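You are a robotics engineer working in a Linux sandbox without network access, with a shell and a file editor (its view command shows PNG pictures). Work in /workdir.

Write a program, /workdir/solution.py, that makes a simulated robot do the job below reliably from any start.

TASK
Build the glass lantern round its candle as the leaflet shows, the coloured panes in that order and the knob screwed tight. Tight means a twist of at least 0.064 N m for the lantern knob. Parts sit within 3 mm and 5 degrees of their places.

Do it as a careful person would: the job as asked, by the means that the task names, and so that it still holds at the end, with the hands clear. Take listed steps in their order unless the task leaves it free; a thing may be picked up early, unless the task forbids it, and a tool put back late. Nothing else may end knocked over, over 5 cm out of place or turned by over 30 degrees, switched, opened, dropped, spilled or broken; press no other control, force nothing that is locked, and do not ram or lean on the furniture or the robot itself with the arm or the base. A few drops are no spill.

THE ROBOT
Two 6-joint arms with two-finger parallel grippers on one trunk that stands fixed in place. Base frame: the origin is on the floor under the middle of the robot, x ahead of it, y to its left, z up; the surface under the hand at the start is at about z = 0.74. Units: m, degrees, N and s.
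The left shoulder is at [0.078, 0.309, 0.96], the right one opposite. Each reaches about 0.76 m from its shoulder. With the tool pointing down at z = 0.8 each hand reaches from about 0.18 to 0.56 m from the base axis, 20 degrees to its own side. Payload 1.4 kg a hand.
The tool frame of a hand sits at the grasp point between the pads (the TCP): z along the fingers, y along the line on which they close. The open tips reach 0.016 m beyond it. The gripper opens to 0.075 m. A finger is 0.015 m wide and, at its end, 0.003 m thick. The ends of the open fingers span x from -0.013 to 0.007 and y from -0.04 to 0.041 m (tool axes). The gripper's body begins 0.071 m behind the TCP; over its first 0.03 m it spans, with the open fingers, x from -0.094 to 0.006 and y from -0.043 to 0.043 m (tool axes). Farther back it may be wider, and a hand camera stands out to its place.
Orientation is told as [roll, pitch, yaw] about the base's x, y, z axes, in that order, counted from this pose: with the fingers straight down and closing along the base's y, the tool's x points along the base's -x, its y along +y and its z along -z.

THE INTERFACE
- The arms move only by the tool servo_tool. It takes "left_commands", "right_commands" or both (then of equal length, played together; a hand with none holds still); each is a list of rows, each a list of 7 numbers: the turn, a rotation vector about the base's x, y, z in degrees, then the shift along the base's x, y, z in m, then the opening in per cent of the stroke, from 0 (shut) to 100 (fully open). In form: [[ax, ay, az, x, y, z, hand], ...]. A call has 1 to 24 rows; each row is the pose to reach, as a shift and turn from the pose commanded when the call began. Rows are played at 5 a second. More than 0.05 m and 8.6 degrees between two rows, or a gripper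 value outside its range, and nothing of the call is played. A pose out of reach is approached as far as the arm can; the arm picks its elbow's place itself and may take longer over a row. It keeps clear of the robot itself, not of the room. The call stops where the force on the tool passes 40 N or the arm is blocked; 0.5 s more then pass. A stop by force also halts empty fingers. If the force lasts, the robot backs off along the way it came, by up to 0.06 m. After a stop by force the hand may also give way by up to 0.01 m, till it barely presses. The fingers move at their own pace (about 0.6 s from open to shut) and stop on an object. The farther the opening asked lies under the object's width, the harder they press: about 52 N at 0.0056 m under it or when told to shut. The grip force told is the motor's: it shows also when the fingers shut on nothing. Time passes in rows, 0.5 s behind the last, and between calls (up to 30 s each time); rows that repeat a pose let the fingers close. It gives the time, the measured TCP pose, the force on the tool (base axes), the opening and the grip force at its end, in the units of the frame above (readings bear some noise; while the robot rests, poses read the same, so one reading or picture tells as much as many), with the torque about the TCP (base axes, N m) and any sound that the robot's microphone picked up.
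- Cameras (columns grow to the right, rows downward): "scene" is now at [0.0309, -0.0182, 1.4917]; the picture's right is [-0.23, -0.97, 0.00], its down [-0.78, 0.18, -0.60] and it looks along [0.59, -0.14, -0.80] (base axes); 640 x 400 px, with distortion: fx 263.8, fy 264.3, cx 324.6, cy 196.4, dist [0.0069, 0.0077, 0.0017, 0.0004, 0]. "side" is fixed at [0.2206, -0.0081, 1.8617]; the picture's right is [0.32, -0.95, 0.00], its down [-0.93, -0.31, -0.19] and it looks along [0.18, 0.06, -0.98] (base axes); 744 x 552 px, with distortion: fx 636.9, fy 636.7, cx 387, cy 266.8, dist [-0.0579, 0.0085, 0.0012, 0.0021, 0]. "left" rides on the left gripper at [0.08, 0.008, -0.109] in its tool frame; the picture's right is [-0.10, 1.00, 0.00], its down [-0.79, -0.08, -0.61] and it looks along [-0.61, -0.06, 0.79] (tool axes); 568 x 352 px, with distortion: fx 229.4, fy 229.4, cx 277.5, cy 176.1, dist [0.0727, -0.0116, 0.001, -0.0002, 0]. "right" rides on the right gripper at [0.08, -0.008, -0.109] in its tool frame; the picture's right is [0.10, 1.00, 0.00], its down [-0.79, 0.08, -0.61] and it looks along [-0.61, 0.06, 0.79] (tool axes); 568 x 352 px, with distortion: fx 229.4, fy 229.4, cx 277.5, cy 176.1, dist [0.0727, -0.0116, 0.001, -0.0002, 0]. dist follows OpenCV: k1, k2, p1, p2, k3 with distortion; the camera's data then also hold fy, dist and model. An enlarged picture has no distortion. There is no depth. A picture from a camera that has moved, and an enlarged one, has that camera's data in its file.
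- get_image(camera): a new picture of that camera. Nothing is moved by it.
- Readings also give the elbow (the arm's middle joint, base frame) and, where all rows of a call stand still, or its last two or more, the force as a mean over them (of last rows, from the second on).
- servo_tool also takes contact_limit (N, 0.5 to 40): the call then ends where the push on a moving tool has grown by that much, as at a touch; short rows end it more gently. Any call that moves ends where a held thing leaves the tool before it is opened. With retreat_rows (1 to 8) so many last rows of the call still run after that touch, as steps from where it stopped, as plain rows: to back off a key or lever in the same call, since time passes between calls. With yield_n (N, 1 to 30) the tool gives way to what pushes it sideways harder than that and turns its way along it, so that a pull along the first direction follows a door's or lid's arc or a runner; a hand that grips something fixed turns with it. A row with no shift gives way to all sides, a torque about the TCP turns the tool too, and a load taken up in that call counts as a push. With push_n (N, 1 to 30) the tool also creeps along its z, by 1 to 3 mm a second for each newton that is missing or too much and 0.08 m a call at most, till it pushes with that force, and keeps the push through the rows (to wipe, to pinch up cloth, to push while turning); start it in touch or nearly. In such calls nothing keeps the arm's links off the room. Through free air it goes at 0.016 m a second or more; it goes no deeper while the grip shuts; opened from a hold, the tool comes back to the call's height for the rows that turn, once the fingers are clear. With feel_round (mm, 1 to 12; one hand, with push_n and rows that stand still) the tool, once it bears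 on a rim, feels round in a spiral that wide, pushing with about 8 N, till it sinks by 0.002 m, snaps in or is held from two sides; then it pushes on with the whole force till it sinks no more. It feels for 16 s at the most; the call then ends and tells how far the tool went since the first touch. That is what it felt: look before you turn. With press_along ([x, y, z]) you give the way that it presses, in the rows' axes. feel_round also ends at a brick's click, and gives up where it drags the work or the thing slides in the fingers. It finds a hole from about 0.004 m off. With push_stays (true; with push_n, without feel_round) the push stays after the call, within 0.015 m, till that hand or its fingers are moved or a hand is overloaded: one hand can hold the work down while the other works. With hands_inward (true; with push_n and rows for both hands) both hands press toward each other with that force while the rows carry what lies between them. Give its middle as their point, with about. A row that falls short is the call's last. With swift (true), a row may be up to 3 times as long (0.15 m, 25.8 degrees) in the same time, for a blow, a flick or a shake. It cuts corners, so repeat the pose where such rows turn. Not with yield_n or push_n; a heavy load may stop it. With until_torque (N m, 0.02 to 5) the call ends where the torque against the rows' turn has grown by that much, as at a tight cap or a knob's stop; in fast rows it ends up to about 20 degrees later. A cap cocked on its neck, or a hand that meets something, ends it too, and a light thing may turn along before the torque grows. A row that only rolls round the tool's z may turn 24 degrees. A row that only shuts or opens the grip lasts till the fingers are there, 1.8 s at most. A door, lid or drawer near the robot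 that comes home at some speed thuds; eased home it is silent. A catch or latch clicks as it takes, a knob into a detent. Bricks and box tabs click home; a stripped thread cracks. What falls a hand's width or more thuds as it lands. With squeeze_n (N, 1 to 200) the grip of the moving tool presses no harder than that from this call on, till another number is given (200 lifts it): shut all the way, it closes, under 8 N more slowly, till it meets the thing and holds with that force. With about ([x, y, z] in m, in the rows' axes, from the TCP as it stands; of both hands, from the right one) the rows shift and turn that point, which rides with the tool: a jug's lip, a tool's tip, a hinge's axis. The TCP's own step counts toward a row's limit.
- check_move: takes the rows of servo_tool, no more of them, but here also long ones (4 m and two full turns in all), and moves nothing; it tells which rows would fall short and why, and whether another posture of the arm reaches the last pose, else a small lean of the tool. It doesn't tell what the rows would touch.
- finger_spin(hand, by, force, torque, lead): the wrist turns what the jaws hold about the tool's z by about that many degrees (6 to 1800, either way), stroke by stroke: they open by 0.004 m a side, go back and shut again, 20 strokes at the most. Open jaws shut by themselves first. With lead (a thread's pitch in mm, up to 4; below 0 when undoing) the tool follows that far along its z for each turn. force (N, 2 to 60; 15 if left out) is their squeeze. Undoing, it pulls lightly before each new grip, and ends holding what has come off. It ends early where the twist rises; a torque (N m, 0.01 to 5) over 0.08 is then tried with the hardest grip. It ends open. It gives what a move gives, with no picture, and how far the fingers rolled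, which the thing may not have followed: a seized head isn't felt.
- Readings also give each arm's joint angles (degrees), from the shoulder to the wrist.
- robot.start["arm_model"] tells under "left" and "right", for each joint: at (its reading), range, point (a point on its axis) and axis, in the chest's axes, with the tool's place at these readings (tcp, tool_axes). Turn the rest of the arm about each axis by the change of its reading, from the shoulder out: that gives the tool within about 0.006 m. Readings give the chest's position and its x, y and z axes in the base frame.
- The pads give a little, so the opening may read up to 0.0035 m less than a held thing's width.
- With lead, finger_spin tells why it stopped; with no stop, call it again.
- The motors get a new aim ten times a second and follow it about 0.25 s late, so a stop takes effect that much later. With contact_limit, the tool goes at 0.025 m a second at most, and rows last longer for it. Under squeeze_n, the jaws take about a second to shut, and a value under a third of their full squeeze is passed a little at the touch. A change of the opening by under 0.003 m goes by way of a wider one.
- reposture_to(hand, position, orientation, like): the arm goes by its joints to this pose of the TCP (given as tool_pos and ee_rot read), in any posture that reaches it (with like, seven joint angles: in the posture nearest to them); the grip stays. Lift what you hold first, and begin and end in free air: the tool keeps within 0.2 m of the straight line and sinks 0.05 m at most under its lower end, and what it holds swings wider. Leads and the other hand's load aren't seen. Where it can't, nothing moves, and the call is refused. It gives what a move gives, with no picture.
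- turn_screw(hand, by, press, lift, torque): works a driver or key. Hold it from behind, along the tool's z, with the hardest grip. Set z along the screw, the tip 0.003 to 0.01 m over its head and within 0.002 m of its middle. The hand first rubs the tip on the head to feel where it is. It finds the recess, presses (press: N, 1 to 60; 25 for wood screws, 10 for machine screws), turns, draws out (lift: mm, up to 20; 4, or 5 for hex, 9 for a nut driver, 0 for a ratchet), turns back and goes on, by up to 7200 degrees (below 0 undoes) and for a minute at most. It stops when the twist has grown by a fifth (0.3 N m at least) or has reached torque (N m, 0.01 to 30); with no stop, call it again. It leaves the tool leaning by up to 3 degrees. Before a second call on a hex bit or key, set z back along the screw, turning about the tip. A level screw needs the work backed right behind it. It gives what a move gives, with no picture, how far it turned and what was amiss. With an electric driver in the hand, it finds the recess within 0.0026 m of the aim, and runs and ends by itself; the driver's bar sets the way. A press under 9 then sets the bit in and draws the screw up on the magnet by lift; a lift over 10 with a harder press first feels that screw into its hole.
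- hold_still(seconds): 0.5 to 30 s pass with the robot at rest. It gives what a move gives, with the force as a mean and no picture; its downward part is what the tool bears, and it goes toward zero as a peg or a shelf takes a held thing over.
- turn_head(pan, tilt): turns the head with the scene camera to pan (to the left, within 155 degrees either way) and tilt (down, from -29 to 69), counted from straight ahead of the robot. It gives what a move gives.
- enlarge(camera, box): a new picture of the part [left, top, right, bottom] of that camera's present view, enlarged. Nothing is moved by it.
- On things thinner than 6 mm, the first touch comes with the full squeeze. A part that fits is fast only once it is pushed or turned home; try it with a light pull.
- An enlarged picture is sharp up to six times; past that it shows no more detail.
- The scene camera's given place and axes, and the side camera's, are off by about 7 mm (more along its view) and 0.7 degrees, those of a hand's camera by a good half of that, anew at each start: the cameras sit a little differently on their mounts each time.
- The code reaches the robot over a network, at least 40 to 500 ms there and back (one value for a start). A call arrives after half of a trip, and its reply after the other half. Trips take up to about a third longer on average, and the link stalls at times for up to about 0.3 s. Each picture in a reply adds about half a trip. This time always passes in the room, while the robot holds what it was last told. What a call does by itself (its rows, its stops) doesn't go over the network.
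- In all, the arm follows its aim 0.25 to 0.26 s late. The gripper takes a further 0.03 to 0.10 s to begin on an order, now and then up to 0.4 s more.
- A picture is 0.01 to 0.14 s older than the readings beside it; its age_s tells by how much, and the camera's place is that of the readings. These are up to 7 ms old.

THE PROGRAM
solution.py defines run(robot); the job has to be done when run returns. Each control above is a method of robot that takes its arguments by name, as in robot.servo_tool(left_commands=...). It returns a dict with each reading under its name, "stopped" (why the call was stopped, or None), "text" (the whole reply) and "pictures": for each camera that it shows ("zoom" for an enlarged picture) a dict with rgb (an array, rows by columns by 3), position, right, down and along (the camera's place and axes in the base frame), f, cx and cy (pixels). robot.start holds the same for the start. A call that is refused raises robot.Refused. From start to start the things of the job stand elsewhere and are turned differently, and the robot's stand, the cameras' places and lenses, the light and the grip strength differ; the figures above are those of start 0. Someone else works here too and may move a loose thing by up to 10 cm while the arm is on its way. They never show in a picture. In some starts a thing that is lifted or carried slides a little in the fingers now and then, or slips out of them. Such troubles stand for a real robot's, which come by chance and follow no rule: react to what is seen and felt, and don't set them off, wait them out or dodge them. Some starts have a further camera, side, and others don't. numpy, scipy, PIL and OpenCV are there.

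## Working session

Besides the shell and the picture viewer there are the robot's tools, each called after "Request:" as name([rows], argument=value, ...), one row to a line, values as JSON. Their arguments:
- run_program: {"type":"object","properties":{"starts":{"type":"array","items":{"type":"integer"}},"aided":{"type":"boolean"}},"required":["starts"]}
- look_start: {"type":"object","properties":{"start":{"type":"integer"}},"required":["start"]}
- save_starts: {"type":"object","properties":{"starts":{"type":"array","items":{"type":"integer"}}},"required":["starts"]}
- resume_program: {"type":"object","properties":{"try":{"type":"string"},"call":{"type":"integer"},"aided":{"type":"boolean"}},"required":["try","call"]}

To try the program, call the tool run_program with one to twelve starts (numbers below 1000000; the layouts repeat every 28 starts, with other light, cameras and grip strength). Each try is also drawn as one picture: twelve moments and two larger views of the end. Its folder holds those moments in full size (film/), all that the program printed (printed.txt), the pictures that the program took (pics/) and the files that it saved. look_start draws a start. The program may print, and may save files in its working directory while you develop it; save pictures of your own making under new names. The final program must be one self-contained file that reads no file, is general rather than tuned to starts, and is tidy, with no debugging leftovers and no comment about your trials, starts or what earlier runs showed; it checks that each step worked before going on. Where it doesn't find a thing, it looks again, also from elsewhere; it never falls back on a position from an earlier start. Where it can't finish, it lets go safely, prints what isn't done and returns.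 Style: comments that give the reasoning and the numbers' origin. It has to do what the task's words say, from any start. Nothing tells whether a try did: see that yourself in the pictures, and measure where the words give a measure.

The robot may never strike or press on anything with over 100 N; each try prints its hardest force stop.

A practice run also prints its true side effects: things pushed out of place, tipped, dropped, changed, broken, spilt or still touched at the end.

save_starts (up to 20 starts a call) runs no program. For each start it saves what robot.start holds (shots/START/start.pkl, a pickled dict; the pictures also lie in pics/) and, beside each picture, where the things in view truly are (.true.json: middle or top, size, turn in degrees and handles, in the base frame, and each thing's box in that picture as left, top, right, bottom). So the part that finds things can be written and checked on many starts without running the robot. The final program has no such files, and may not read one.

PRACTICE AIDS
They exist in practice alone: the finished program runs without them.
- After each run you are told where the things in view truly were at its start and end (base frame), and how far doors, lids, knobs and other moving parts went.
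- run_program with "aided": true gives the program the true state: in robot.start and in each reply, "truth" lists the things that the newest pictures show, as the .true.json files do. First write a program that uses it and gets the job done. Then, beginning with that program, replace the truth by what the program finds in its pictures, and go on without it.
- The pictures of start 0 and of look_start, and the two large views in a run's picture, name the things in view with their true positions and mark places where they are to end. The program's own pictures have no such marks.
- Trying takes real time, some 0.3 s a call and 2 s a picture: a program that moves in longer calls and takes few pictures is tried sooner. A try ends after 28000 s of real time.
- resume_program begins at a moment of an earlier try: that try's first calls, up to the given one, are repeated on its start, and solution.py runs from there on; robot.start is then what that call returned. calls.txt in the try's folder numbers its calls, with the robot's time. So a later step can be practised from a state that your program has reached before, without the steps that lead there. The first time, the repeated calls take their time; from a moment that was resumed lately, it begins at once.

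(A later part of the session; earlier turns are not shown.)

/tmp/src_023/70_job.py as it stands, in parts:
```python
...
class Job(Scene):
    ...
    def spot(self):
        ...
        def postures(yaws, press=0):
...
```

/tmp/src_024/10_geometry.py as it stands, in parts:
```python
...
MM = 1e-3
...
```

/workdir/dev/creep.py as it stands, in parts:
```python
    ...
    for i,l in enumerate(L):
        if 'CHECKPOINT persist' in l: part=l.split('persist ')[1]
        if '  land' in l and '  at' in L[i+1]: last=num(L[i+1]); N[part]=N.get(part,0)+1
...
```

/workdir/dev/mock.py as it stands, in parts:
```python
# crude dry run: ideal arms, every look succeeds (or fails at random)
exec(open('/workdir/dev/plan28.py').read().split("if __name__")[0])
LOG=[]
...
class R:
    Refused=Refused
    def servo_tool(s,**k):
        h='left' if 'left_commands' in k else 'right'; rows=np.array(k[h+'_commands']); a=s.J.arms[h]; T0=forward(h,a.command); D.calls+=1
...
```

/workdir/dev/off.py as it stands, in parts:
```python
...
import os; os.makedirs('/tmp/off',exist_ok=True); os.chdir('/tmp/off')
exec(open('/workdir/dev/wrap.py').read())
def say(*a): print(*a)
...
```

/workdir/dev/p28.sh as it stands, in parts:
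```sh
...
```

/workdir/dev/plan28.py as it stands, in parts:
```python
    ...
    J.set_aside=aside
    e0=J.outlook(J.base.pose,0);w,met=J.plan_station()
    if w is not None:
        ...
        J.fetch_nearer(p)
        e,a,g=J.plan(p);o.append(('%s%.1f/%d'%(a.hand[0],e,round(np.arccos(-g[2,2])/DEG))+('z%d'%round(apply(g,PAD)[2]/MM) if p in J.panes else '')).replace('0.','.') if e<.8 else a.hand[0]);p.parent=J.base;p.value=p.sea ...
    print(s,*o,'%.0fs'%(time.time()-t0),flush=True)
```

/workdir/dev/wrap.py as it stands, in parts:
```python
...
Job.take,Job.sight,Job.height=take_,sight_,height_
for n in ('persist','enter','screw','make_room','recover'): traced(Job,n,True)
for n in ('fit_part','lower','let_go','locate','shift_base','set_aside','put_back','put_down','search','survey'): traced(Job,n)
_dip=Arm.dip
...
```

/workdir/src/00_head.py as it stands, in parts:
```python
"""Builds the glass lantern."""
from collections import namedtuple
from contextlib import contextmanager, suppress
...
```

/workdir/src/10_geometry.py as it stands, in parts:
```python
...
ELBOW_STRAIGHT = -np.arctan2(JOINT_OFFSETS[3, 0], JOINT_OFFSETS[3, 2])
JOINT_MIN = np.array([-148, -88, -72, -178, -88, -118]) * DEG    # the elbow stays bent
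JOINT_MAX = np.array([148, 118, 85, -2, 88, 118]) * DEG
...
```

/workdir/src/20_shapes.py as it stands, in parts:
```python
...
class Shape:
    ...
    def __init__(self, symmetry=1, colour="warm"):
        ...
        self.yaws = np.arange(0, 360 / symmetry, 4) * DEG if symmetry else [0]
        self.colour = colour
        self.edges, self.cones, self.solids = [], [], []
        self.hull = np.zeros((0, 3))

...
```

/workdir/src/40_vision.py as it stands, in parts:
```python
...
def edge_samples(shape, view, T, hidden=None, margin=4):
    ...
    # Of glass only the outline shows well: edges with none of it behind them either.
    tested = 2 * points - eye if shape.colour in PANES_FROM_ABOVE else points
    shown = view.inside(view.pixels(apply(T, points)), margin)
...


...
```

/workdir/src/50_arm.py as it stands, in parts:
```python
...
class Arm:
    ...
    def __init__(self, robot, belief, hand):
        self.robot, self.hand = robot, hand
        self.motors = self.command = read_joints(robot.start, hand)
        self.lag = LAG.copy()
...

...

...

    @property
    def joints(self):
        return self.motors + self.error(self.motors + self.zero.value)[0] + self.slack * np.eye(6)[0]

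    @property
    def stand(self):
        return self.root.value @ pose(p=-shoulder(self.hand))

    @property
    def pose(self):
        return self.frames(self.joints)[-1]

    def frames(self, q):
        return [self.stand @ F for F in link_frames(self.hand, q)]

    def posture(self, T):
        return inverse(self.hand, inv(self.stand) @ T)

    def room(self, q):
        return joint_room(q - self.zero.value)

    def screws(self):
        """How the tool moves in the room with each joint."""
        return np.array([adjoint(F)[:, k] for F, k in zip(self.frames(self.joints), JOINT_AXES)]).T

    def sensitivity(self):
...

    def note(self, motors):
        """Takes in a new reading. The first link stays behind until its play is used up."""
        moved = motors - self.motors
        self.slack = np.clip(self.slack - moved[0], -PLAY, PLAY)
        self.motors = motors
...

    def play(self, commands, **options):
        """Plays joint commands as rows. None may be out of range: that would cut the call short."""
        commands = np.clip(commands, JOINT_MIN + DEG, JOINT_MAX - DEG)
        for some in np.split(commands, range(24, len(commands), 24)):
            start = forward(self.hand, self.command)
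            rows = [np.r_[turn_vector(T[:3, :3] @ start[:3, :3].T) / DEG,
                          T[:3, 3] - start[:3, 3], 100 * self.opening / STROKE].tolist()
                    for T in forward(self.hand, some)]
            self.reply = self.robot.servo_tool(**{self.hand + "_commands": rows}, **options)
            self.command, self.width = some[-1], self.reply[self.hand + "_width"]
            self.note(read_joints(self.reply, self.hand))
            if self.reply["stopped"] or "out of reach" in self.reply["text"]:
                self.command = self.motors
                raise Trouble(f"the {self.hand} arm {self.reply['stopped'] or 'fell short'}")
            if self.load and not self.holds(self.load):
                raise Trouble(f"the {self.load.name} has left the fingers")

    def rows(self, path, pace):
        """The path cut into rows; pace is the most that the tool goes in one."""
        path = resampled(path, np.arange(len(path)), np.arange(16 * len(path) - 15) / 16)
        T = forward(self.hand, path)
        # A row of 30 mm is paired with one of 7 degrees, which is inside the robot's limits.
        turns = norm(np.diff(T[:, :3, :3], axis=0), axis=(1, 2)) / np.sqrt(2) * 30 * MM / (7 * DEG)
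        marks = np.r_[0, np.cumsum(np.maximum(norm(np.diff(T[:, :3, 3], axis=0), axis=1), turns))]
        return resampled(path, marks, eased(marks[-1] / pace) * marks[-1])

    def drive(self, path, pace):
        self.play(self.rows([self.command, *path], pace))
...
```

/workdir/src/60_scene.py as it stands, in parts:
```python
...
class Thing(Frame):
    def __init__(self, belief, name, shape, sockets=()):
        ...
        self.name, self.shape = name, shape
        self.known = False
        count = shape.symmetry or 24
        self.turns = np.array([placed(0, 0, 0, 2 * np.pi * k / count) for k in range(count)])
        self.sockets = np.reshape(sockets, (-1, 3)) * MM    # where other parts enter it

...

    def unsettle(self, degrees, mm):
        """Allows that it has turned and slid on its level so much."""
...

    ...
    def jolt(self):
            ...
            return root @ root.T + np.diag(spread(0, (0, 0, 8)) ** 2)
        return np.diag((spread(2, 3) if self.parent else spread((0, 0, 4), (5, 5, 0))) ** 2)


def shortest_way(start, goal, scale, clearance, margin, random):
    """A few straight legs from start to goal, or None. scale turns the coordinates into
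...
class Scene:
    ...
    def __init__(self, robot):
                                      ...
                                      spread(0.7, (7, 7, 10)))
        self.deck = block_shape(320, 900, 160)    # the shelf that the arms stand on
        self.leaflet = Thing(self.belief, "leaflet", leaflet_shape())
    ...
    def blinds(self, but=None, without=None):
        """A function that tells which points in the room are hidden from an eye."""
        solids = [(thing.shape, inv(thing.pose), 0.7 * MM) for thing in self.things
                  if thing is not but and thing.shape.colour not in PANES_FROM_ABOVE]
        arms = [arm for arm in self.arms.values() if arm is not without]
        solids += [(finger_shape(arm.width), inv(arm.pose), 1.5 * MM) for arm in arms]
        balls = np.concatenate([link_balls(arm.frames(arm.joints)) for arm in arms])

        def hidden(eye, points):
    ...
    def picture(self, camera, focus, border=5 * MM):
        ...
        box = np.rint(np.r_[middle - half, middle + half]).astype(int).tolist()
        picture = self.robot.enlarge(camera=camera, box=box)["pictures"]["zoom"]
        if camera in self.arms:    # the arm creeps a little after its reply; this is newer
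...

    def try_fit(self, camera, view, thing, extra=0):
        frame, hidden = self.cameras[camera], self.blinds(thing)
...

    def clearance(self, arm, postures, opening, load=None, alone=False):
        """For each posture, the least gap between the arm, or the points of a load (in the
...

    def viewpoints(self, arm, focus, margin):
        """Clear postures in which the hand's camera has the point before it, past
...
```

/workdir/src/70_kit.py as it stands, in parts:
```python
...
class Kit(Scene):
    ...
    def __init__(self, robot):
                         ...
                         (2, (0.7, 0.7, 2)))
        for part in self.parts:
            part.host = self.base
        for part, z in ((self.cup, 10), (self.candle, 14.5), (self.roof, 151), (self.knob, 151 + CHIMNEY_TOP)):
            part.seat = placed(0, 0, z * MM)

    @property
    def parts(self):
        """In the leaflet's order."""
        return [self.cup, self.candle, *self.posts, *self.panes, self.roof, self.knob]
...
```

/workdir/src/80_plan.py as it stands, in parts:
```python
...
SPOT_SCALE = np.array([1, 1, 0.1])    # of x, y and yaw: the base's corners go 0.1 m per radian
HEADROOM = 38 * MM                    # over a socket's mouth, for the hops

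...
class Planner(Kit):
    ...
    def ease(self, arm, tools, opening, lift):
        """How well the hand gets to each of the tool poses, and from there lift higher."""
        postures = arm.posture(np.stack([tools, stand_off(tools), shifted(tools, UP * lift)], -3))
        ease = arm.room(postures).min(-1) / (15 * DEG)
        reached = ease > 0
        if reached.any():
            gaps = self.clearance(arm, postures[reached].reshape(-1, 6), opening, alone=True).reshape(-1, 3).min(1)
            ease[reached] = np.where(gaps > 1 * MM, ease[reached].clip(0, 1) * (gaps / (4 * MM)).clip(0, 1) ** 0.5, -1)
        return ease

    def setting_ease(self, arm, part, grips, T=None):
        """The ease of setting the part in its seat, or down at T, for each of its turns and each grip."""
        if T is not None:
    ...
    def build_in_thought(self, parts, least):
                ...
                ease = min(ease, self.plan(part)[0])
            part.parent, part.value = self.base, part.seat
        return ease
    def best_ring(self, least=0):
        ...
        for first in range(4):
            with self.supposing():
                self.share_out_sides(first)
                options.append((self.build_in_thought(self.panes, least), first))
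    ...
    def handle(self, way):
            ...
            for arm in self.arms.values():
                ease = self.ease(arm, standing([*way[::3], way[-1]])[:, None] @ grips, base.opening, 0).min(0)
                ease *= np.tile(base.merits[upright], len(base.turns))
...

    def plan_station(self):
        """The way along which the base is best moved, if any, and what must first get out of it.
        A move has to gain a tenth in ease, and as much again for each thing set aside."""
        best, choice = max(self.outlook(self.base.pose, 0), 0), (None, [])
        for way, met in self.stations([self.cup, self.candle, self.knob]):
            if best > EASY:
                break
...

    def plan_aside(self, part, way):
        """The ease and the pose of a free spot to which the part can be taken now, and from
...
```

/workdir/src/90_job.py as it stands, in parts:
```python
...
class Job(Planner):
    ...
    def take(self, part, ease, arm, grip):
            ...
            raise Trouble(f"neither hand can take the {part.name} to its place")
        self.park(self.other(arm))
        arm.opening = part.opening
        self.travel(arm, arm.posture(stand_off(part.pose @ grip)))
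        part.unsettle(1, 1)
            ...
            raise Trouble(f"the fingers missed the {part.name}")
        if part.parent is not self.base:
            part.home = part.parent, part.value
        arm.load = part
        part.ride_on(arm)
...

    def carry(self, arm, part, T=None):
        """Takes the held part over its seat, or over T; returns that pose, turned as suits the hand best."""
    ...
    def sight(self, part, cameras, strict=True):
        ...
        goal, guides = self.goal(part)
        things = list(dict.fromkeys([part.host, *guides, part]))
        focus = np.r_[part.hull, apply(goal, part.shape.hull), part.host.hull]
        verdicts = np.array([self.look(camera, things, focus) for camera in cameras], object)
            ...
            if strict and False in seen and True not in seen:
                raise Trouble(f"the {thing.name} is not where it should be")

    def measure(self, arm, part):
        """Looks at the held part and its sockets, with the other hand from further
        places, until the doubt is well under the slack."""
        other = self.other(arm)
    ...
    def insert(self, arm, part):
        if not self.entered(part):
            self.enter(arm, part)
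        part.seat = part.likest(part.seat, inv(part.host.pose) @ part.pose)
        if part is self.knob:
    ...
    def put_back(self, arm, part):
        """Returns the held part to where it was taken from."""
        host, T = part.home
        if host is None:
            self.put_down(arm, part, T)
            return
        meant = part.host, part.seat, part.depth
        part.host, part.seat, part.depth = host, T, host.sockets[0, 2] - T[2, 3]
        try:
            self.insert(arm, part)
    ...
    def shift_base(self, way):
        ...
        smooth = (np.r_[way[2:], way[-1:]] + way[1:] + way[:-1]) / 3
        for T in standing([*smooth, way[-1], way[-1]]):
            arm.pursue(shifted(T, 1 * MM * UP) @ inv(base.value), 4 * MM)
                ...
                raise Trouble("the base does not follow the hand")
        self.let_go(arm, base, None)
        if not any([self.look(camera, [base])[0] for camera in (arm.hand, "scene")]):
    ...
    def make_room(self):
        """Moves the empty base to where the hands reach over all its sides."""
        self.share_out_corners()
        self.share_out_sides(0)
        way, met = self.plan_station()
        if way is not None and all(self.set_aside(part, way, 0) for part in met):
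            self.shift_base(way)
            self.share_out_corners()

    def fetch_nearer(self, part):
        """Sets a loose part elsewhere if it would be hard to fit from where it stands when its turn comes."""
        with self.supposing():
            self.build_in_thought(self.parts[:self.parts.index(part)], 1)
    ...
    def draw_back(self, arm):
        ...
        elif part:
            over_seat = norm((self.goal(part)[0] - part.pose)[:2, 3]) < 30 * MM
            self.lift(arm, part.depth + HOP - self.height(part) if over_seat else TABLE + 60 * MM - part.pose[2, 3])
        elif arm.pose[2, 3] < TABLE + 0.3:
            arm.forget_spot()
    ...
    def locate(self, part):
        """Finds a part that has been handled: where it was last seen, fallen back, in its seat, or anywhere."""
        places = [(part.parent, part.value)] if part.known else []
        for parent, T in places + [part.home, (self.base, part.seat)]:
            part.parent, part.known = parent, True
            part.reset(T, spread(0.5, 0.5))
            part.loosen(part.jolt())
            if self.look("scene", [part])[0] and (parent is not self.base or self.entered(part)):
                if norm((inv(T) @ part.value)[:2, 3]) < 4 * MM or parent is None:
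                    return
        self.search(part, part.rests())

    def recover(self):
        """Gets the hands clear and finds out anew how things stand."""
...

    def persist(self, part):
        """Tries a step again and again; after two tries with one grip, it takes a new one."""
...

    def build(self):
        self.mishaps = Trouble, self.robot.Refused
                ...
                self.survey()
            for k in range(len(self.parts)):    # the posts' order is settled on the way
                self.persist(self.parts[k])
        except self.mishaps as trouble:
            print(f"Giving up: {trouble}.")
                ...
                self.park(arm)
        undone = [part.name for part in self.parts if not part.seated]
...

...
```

```bash
cd /workdir; cat > /tmp/e.py <<'E'
exec(open('/workdir/dev/ed.py').read())
sub('00','import namedtuple','import Counter, namedtuple')
# geometry
sub('10','JOINT_MIN = np.array([-148, -88, -72, -178, -88, -118]) * DEG    # the elbow stays bent',
 '# Less than the full range: the hand keeps off its own pedestal, and the elbow stays bent.\nJOINT_MIN = np.array([-148, -38, -72, -178, -88, -118]) * DEG')
# arm
between('50','        commands = np.clip(commands','    def rows(','''        commands = np.clip(commands, JOINT_MIN + DEG, JOINT_MAX - DEG)
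        for some in np.split(commands, range(24, len(commands), 24)):
            start, strain = forward(self.hand, self.command), self.command - self.motors
            rows = [np.r_[turn_vector(T[:3, :3] @ start[:3, :3].T) / DEG,
                          T[:3, 3] - start[:3, 3], 100 * self.opening / STROKE].tolist()
                    for T in forward(self.hand, some)]
            self.note(self.robot.servo_tool(**{self.hand + "_commands": rows}, **options))
            self.command, stopped = some[-1], self.reply["stopped"]
            if stopped or "out of reach" in self.reply["text"]:
                self.command, self.in_step = self.motors + (0 if stopped else strain), False
                raise Trouble(f"the {self.hand} arm {stopped or 'fell short'}")
            if self.load and not self.holds(self.load):
                raise Trouble(f"the {self.load.name} has left the fingers")

    def get_in_step(self):
        """Rows count from the robot's last aim, which is only guessed at the start
        and after a call was cut short. In free air, this sets it outright."""
        T = forward(self.hand, self.command)
        angles = Rotation.from_matrix(T[:3, :3] @ TOOL_DOWN).as_euler("xyz", degrees=True)
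        with suppress(self.robot.Refused):
            self.note(self.robot.reposture_to(hand=self.hand, position=T[:3, 3].tolist(), orientation=angles.tolist(),
                                              like=list(self.reply[self.hand + "_joint angles"])))
            self.in_step = True

''')
sub('50','''    def note(self, motors):
        """Takes in a new reading. The first link stays behind until its play is used up."""
        moved = motors - self.motors
''','''    def note(self, reply):
        """Takes in a new reading. The first link stays behind until its play is used up."""
        self.reply, self.width, motors = reply, reply[self.hand + "_width"], read_joints(reply, self.hand)
        moved = motors - self.motors
''')
sub('50','''        self.robot, self.hand = robot, hand
''','''        self.robot, self.hand, self.reply = robot, hand, robot.start
        self.in_step = False
''')
# scene
between('60','        picture = self.robot.enlarge(','    def try_fit','''        return View(self.robot.enlarge(camera=camera, box=box)["pictures"]["zoom"])

''')
sub('60','''        self.known = False
        count''','''        self.known = False
        self.rattle = spread(2, 3)    # how far a nudge moves it on its parent
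        count''')
sub('60','(spread(2, 3) if self.parent else','(self.rattle if self.parent else')
sub('60','''                  if thing is not but and thing.shape.colour not in PANES_FROM_ABOVE]''',
'''                  if thing is not but and not (but and but.shape.glass and thing.shape.glass)]''')
sub('60','''        """A function that tells which points in the room are hidden from an eye."""''',
'''        """A function that tells which points in the room are hidden from an eye.
        The glass is so dark that only other glass shows well through it."""''')
sub('60','''        balls = np.concatenate([link_balls(arm.frames(arm.joints)) for arm in arms])
''','''        balls = np.concatenate([link_balls(arm.frames(arm.joints)) for arm in arms]) * [1, 1, 1, 1.2]
''')
sub('20','''        self.colour = colour
''','''        self.colour, self.glass = colour, colour in PANES_FROM_ABOVE
''')
sub('40','if shape.colour in PANES_FROM_ABOVE else','if shape.glass else')
between('60','    def clearance(self','    def viewpoints','''    def gaps(self, arm, postures, opening, load=None, alone=False):
        """For each posture, the least gap to anything else: of the arm's links, and of its fingers with
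        the points of a load (in the tool's frame); alone, as if the other arm were out of the way."""
        frames = arm.frames(postures)
        links = link_balls(frames) + [0, 0, 0, 5 * MM]    # their corners stand out of the balls
        balls = [links, carried(frames[-1], finger_balls(opening))]
        if load is not None:
            balls.append(carried(frames[-1], np.c_[load, np.zeros(len(load))]))
        balls = np.concatenate(balls, 1)
        gaps = balls[..., 2] - TABLE
        solids = [(thing.shape, thing.pose) for thing in self.things if not thing.rides_on(arm)]
        for shape, T in solids + [(self.deck, placed(0, 0, TABLE))]:
            near = norm(balls[..., :3] - apply(T, shape.middle), axis=-1) < shape.radius + balls[..., 3] + 0.06
            if near.any():
                gaps[near] = np.minimum(gaps[near], shape.distance(apply(inv(T), balls[near][:, :3])))
        if not alone:
            other = self.other(arm)
            frames = other.frames(other.joints)
            theirs = np.r_[link_balls(frames), carried(frames[-1], finger_balls(other.width)[::3])]
            apart = norm(balls[:, ::2, None, :3] - theirs[:, :3], axis=-1) - theirs[:, 3]
            # 25 mm more between the arms, or the robot's own guard would stop the move.
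            gaps[:, ::2] = np.minimum(gaps[:, ::2], apart.min(-1) - 25 * MM)
        return np.stack([some.min(1) for some in np.split(gaps - balls[..., 3], [links.shape[1]], 1)], 1)

    def clearance(self, arm, postures, opening, load=None):
        """The least of the gaps; a joint's end counts like an obstacle, at 4 mm a degree."""
        return np.fmin(self.gaps(arm, postures, opening, load).min(1), (arm.room(postures) / DEG + 3) * 4 * MM)

    def travel(self, arm, posture):
        arm.order(posture)
        load = arm.load and apply(arm.load.value, arm.load.shape.hull)

        def clearance(postures):
            return self.clearance(arm, postures, max(arm.width, arm.opening), load)

        ends = [way_out(end, self.JOINT_SCALE, clearance, self.random) for end in (arm.joints, posture)]
        for margin in np.array([25, 20, 15, 10, 6, 6]) * MM:
            way = shortest_way(*ends, self.JOINT_SCALE, clearance, margin, self.random)
            if way is not None:
                arm.forget_spot()
                arm.follow([*way, posture])
                arm.learn(posture, 0.7)
                return
        raise Trouble(f"no clear way for the {arm.hand} arm")

    def park(self, arm):
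        """Folds the arm out to its own side, where it hides nothing from the head."""
        posture = np.array([60 * SIDE[arm.hand], -15, 10, -25, 0, 0]) * DEG
        if norm(arm.joints - posture) > 10 * DEG:
            self.travel(arm, posture)
        if not arm.in_step:
            arm.get_in_step()

''')
sub('60','''def shortest_way(''','''def way_out(start, scale, clearance, random):
    """The end of a 5 cm leg that gains room fastest, if start is tight: the hand strays by up to 10 mm."""
    room = clearance(start[None])[0]
    if room > 20 * MM:
        return start
    legs = random.normal(size=(300, len(start)))
    legs *= 50 * MM / norm(legs, axis=1)[:, None] / scale
    gains = np.min([(clearance(start + share * legs) - room) / share ** 0.5 for share in (0.25, 0.5, 1)], 0)
    return start + legs[gains.argmax()] * (gains.max() > 0)


def shortest_way(''')
sub('60','block_shape(320, 900, 160)    # the shelf that the arms stand on',"block_shape(356, 900, 160)    # the arms' shelf, as check_move guards it")
sub('60','''    def unsettle(self''','''    def rides_on(self, arm):
        return self.parent is arm or isinstance(self.parent, Thing) and self.parent.rides_on(arm)

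    def unsettle(self''')
# kit
between('70','        for part in self.parts:\n            part.host','    @property\n    def parts','''        for part in self.parts:
            part.host = self.roof if part is self.knob else self.base
        for part, z in ((self.cup, 10), (self.candle, 14.5), (self.roof, 151), (self.knob, CHIMNEY_TOP)):
            part.seat = placed(0, 0, z * MM)
        for post, pane in zip(self.posts, self.panes):    # they lean, but their feet stay
            post.rattle, pane.rattle = spread(3, (0.5, 0.5, 0.2)), spread((2.5, 0.5, 1), (1.5, 1, 0.5))

''')
# plan
between('80','        postures = arm.posture(np.stack([tools','    def setting_ease','''        postures = arm.posture(np.stack([tools, stand_off(tools), shifted(tools, UP * lift)], -3))
        ease = np.minimum(arm.room(postures).min(-1) / (15 * DEG), 1)
        reached = ease > 0
        if reached.any():
            gaps = self.gaps(arm, postures[reached].reshape(-1, 6), opening, alone=True).reshape(-1, 3, 2)
            share = ((gaps - [0, 1 * MM]) / AMPLE_GAPS).min((1, 2))
            ease[reached] *= np.sign(share) * np.abs(share).clip(0, 1) ** 0.5
        return ease

''')
sub('80','''HEADROOM = 38''','''# Of links and fingers in the grip, before it and lifted. Only the grip is met to a millimetre.
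AMPLE_GAPS = np.array([[14, 3.5], [14, 12], [14, 12]]) * MM
HEADROOM = 38''')
sub('80','part.parent, part.value = self.base, part.seat','part.parent, part.value = part.host, part.seat')
sub('80','''ease = self.ease(arm, standing([*way[::3], way[-1]])[:, None] @ grips, base.opening, 0).min(0)''',
'''tools = standing([*way[::3], way[-1]])[:, None] @ grips
                ease = self.ease(arm, tools, base.opening, HOP).min(0)''')
sub('80','def plan_station(self):','def plan_station(self, enough):')
sub('80','''        for way, met in self.stations([self.cup, self.candle, self.knob]):
''','''        for way, met in self.stations([self.cup, self.candle, self.knob]) if best < enough else ():
''')
sub('80','''        """The way along which the base is best moved, if any, and what must first get out of it.
        A move has to gain a tenth in ease, and as much again for each thing set aside."""''',
'''        """The way along which the base is best moved, unless the ease is enough as it stands, and what must
        first get out of that way. A move has to gain a tenth, and as much again for each thing set aside."""''')
between('80','    def plan_aside(','            with self.supposing():\n                self.base.value, part.value','''    def free_spots(self, part, way):
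        """Poses on the table, off the base's way, where the part has room; near and roomy ones first."""
        spots = np.mgrid[0.25:0.62:0.02, -0.46:0.46:0.02, 0:1].reshape(3, -1).T + [0, 0, heading(part.pose)]
        others = [thing for thing in self.things if thing.parent is None and thing is not part]
        gaps = self.elbow_room(part, spots, others).min(0)
        with self.supposing():
            for T in standing(way):
                self.base.value = T
                gaps = np.minimum(gaps, self.elbow_room(part, spots, [self.base])[0])
        order = np.argsort(norm(spots - spot_of(part), axis=1) - 8 * np.minimum(gaps, 45 * MM))
        return standing(spots[order[gaps[order] > 18 * MM]])

    def plan_aside(self, part, way):
        """The ease and the pose of a free spot to which the part can be taken now, and from
        which it can be taken to its seat in its turn, once the base has gone the way."""
        best = 0, None
        for T in self.free_spots(part, way):
''')
# job
sub('90','''        self.park(self.other(arm))
        arm.opening = part.opening
''','''        if part.parent is None or part.parent is not part.host:
            part.home = part.parent, part.value
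        self.park(self.other(arm))
        arm.opening = part.opening
''')
sub('90','''        if part.parent is not self.base:
            part.home = part.parent, part.value
''','')
sub('90','''    def carry(self, arm, part''','''    def lift_clear(self, arm, part):
        over_seat = norm((self.goal(part)[0] - part.pose)[:2, 3]) < 30 * MM
        self.lift(arm, part.depth + HOP - self.height(part) if over_seat else TABLE + 55 * MM - part.pose[2, 3])

    def carry(self, arm, part''')
between('90','            over_seat = norm((self.goal(part)[0] - part.pose)[:2, 3]) < 30 * MM\n            self','        elif arm.pose[2, 3]','''            self.lift_clear(arm, part)
''')
sub('90','''        things = list(dict.fromkeys([part.host, *guides, part]))
''','''        things = list(dict.fromkeys([part.host.parent or part.host, *guides, part]))
''')
sub('90','''                raise Trouble(f"the {thing.name} is not where it should be")
''','''                raise Trouble(f"the {thing.name} is not where it should be")
        if strict and part.host is self.roof and not self.sits(self.roof):
            self.roof.seated = False
            raise Trouble("the roof has come off its pins")
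''')
sub('90','''        if host is None:
            self.put_down(arm, part, T)
            return
''','''        if host is None:
            spots = [T] * self.vacant(part, T) + [*self.free_spots(part, [spot_of(self.base)])]
            grip = inv(part.value)[None]
            self.put_down(arm, part, next((T for T in spots if self.setting_ease(arm, part, grip, T).max() > 0), T))
            return
''')
sub('90','"""Returns the held part to where it was taken from."""','"""Returns the held part to where it was taken from, or else to a free spot."""')
sub('80','''    def free_spots(self''','''    def vacant(self, part, T):
        others = [thing for thing in self.things if thing.parent is None and thing is not part]
        return bool(self.elbow_room(part, [[*T[:2, 3], heading(T)]], others).min() > 3 * MM)

    def free_spots(self''')
between('90','        for T in standing([*smooth','        self.let_go(arm, base, None)','''        for k, T in enumerate(standing([*smooth, *[way[-1]] * 6])):
            if k > len(smooth) and norm((T - base.pose)[:2, 3]) < 3 * MM:
                break
            arm.pursue(shifted(T, 1 * MM * UP) @ inv(base.value), 4 * MM)
            base.loosen(np.diag(spread(1, 1) ** 2))
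            if self.look(arm.hand, [base])[0] is False:
                raise Trouble("the base does not follow the hand")
''')
between('90','        self.share_out_corners()\n        self.share_out_sides(0)','    def fetch_nearer','''        self.share_out_corners()
        self.share_out_sides(0)
        for enough in (EASY, EASY / 2, EASY / 2):    # a move may end worse than planned
            way, met = self.plan_station(enough)
            if way is None or not all(self.set_aside(part, way, 0) for part in met):
                return
            self.shift_base(way)
            self.share_out_corners()

''')
between('90','        places = [(part.parent','    def recover','''        places = [(part.parent, part.value)] if part.known else []
        for k, (parent, T) in enumerate(places + [part.home, (part.host, part.seat)]):
            part.parent, part.known = parent, True
            part.reset(T, spread(0.5, 0.5))
            part.loosen(part.jolt())
            if self.look("scene", [part])[0]:
                if k < len(places) or parent is None or norm((inv(T) @ part.value)[:2, 3]) < 4 * MM:
                    return
        self.search(part, part.rests())

''')
sub('90','''            if not self.entered(part):
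                self.lift(arm, 50 * MM)
''','''            if part is not self.knob or not self.entered(part):    # on its thread it would lift the roof
                self.lift_clear(arm, part)
''')
between('90','    def persist(self','    def build(self)','''    @property
    def undone(self):
        return [part for part in self.parts if not part.seated]

    def persist(self):
        """Fits part after part, and tries again where that fails. After two tries with one grip, it takes
        another. The cup is always put back, since the base can only be moved while it is empty."""
        setbacks, shaken = Counter(), False
        while self.undone:
            part = self.undone[0]
            try:
                if shaken:
                    self.recover()
                    self.free_hands(but=part if setbacks[part] % 2 and part is not self.cup else None)
                else:
                    self.fit_part(part)
                shaken = False
            except self.mishaps as trouble:
                print(f"At the {part.name}: {trouble}.")
                setbacks[part], shaken = setbacks[part] + 1, True
                part.merits *= self.random.uniform(0.95, 1.05, len(part.merits))
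                if setbacks[part] == 10:
                    raise Trouble(f"the {part.name} could not be fitted") from trouble

''')
sub('90','''            for k in range(len(self.parts)):    # the posts' order is settled on the way
                self.persist(self.parts[k])
''','''            self.persist()
''')
sub('90','''        undone = [part.name for part in self.parts if not part.seated]
        print("Not fitted: " + ", ".join(undone) + "." if undone else "The lantern is built and its knob is tight.")''',
'''        names = ", ".join(part.name for part in self.undone)
        print(f"Not fitted: {names}." if names else "The lantern is built and its knob is tight.")''')
sub('/workdir/dev/wrap.py',"for n in ('persist','enter'","for n in ('fit_part','enter'")
sub('/workdir/dev/wrap.py',"for n in ('fit_part','lower'","for n in ('lower'")
sub('/workdir/dev/plan28.py',"J.plan_station()","J.plan_station(EASY)")
sub('/workdir/dev/plan28.py',"p.parent=J.base;p.value","p.parent=p.host;p.value")
sub('/workdir/dev/mock.py',"    def servo_tool","    def reposture_to(s,**k): raise Refused\n    def servo_tool")
sub('/workdir/dev/creep.py',"'CHECKPOINT persist' in l: part=l.split('persist ')[1]","'CHECKPOINT fit_part' in l: part=l.split('fit_part ')[1]")
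E
python3 /tmp/e.py && time bash dev/p28.sh
```

```text
0 <candle 1.0 134> [-0.0: 20 legs -190 10 0° dL455 h1.0r] r r r l l l l.6/50z108 l l l.6/50z114 r r.6/35 14s
1 [0.2: 8 legs -80 50 -11° dL394 h1.0l] r l l l l l l l.8/35z103 l l r l.6/30 5s
2 [-0.0: 11 legs -50 110 -52° dL460 h0.6l] l.5/25 l l l l l l.5/45z95 l.4/45z95 l l.7/35z95 r.7/55 l.6/35 10s
3 [0.4: 4 legs -40 10 -11° dL442 h1.0l] l.5/25 l r l l l l.7/45z103 l l l.7/45z103 r r.6/30 16s
4 [-0.0: 14 legs -120 -70 11° dL402 h1.0l] l r l l l l l l l l r l.6/30 8s
5 [0.1: 7 legs -70 40 -17° dL440 h1.0r] r r r l l l l l l.7/45z108 l.7/45z108 r r.6/25 11s
6 [0.1: 6 legs -60 30 -11° dL398 h1.0r] r l l l l l l l l l r l.6/30 5s
7 <cup 0.9 60> [-0.0: 11 legs -110 0 6° dL430 h1.0r] l r l l l l l.8/35z95 l l l r l.6/30 9s
8 <candle 0.9 121> [-0.0: 23 legs -230 40 -34° dL496 h0.7r] r r r l l l l r.6/55z114 l.5/50z103 l.7/45z103 r r.6/25 12s
9 <cup 0.8 165> [0.3: 19 legs -190 0 -57° dL489 h0.6r] l r r r l l l.7/45z103 r.7/45z103 l l.7/45z108 r r.5/40 13s
10 [-0.0: 8 legs -30 50 -40° dL496 h0.9l] r.5/50 l l.8/45 l l l l.4/60z114 l.7/35z108 l l.4/55z114 r l.5/40 8s
11 <candle 1.0 280> [-0.0: 15 legs -150 20 23° dL486 h1.0r] r l r r l l l.3/60z114 l.5/50z103 l l r r.5/40 12s
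12 [-0.0: 10 legs -100 10 11° dL403 h1.0l] l l <knob 0.6 150> l l l l l l l l l l.6/30 4s
13 [0.2: 2 legs -10 0 11° dL475 h1.0l] r.5/50 l l.8/40 l l l l.5/55z114 l l l.6/50z114 l l.6/35 8s
14 <cup 0.7 117> <candle 1.0 259> [-0.0: 20 legs -200 20 -11° dL431 h0.9r] l.7/15 r l l l l l l l l.7/40z103 r r.6/30 22s
15 [-0.1: 6 legs -60 10 -34° dL390 h1.0l] l l l l l l l l l l r l.6/30 4s
16 <candle 1.0 152> [-0.0: 14 legs -140 -40 17° dL442 h0.5r] r l r l l l l.7/45z103 l.7/45z103 l l r r.6/35 12s
17 <cup 0.9 77> [0.2: 9 legs -90 30 11° dL427 h1.0r] r r r l l l l.7/45z103 l l l r r.6/35 14s
18 [-0.1: 9 legs -80 40 -52° dL436 h1.0l] l l l l l l l l.8/40z103 l.7/45z103 l l l.6/30 9s
19 [0.4: 3 legs -20 10 -17° dL531 h1.0r] r r r r r l r.7/45z103 r l.7/45z103 r.8/40z103 r r.6/30 13s
20 <knob 0.6 62> [-0.0: 7 legs -70 -10 23° dL450 h1.0l] l.6/15 l l l l l l.6/50z114 l l l.7/45z103 r l.6/30 10s
21 <candle 1.0 95> [-0.0: 15 legs -150 -30 -6° dL458 h1.0r] r r r l l l l.6/50z114 l l l.6/50z114 r r.6/35 11s
22 [-0.0: 5 legs -50 20 29° dL419 h1.0l] l l l l l l l l l l.8/40z103 r l.6/30 4s
23 <knob 0.6 149> [-0.0: 24 legs -170 -120 -6° dL471 h0.5r] r.5/50 r r l l l l.4/60z114 l.7/45z103 l l r r.6/25 11s
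24 <candle 1.0 102> [-0.0: 21 legs -210 0 -6° dL394 h0.5l] r.5/50 l l l l l l l l l r l.6/30 10s
25 [-0.0: 8 legs -80 -30 40° dL438 h1.0l] l l l l l l l.7/35z95 l.7/45z103 l l r l.6/35 10s
26 [0.6: 8 legs -80 -10 0° dL357 h1.0r] l l l l l l l l l l r l.6/30 3s
27 [-0.0: 2 legs -20 -10 11° dL470 h1.0l] r.6/20 r l l l l l l l.5/55z114 l.6/50z114 r l.6/35 5s
real	2m20.823s
user	4m16.472s
sys	0m6.634s
```

```bash
cd /workdir; ls; wc -l src/*; cat dev/build.sh
```

```text
dev
exp
pics
runs
shots
solution.py
src
start0
view
    11 src/00_head.py
   167 src/10_geometry.py
   233 src/20_shapes.py
    96 src/30_belief.py
   206 src/40_vision.py
   227 src/50_arm.py
   327 src/60_scene.py
   139 src/70_kit.py
   228 src/80_plan.py
   450 src/90_job.py
  2084 total
#!/bin/bash
# build.sh [final] | [extra files...]
cd /workdir
if [ "$1" = final ]; then cat src/*.py > solution.py; else cat src/*.py dev/wrap.py "$@" > solution.py; fi
python3 -c "import ast;ast.parse(open('solution.py').read())" && wc -l solution.py
```

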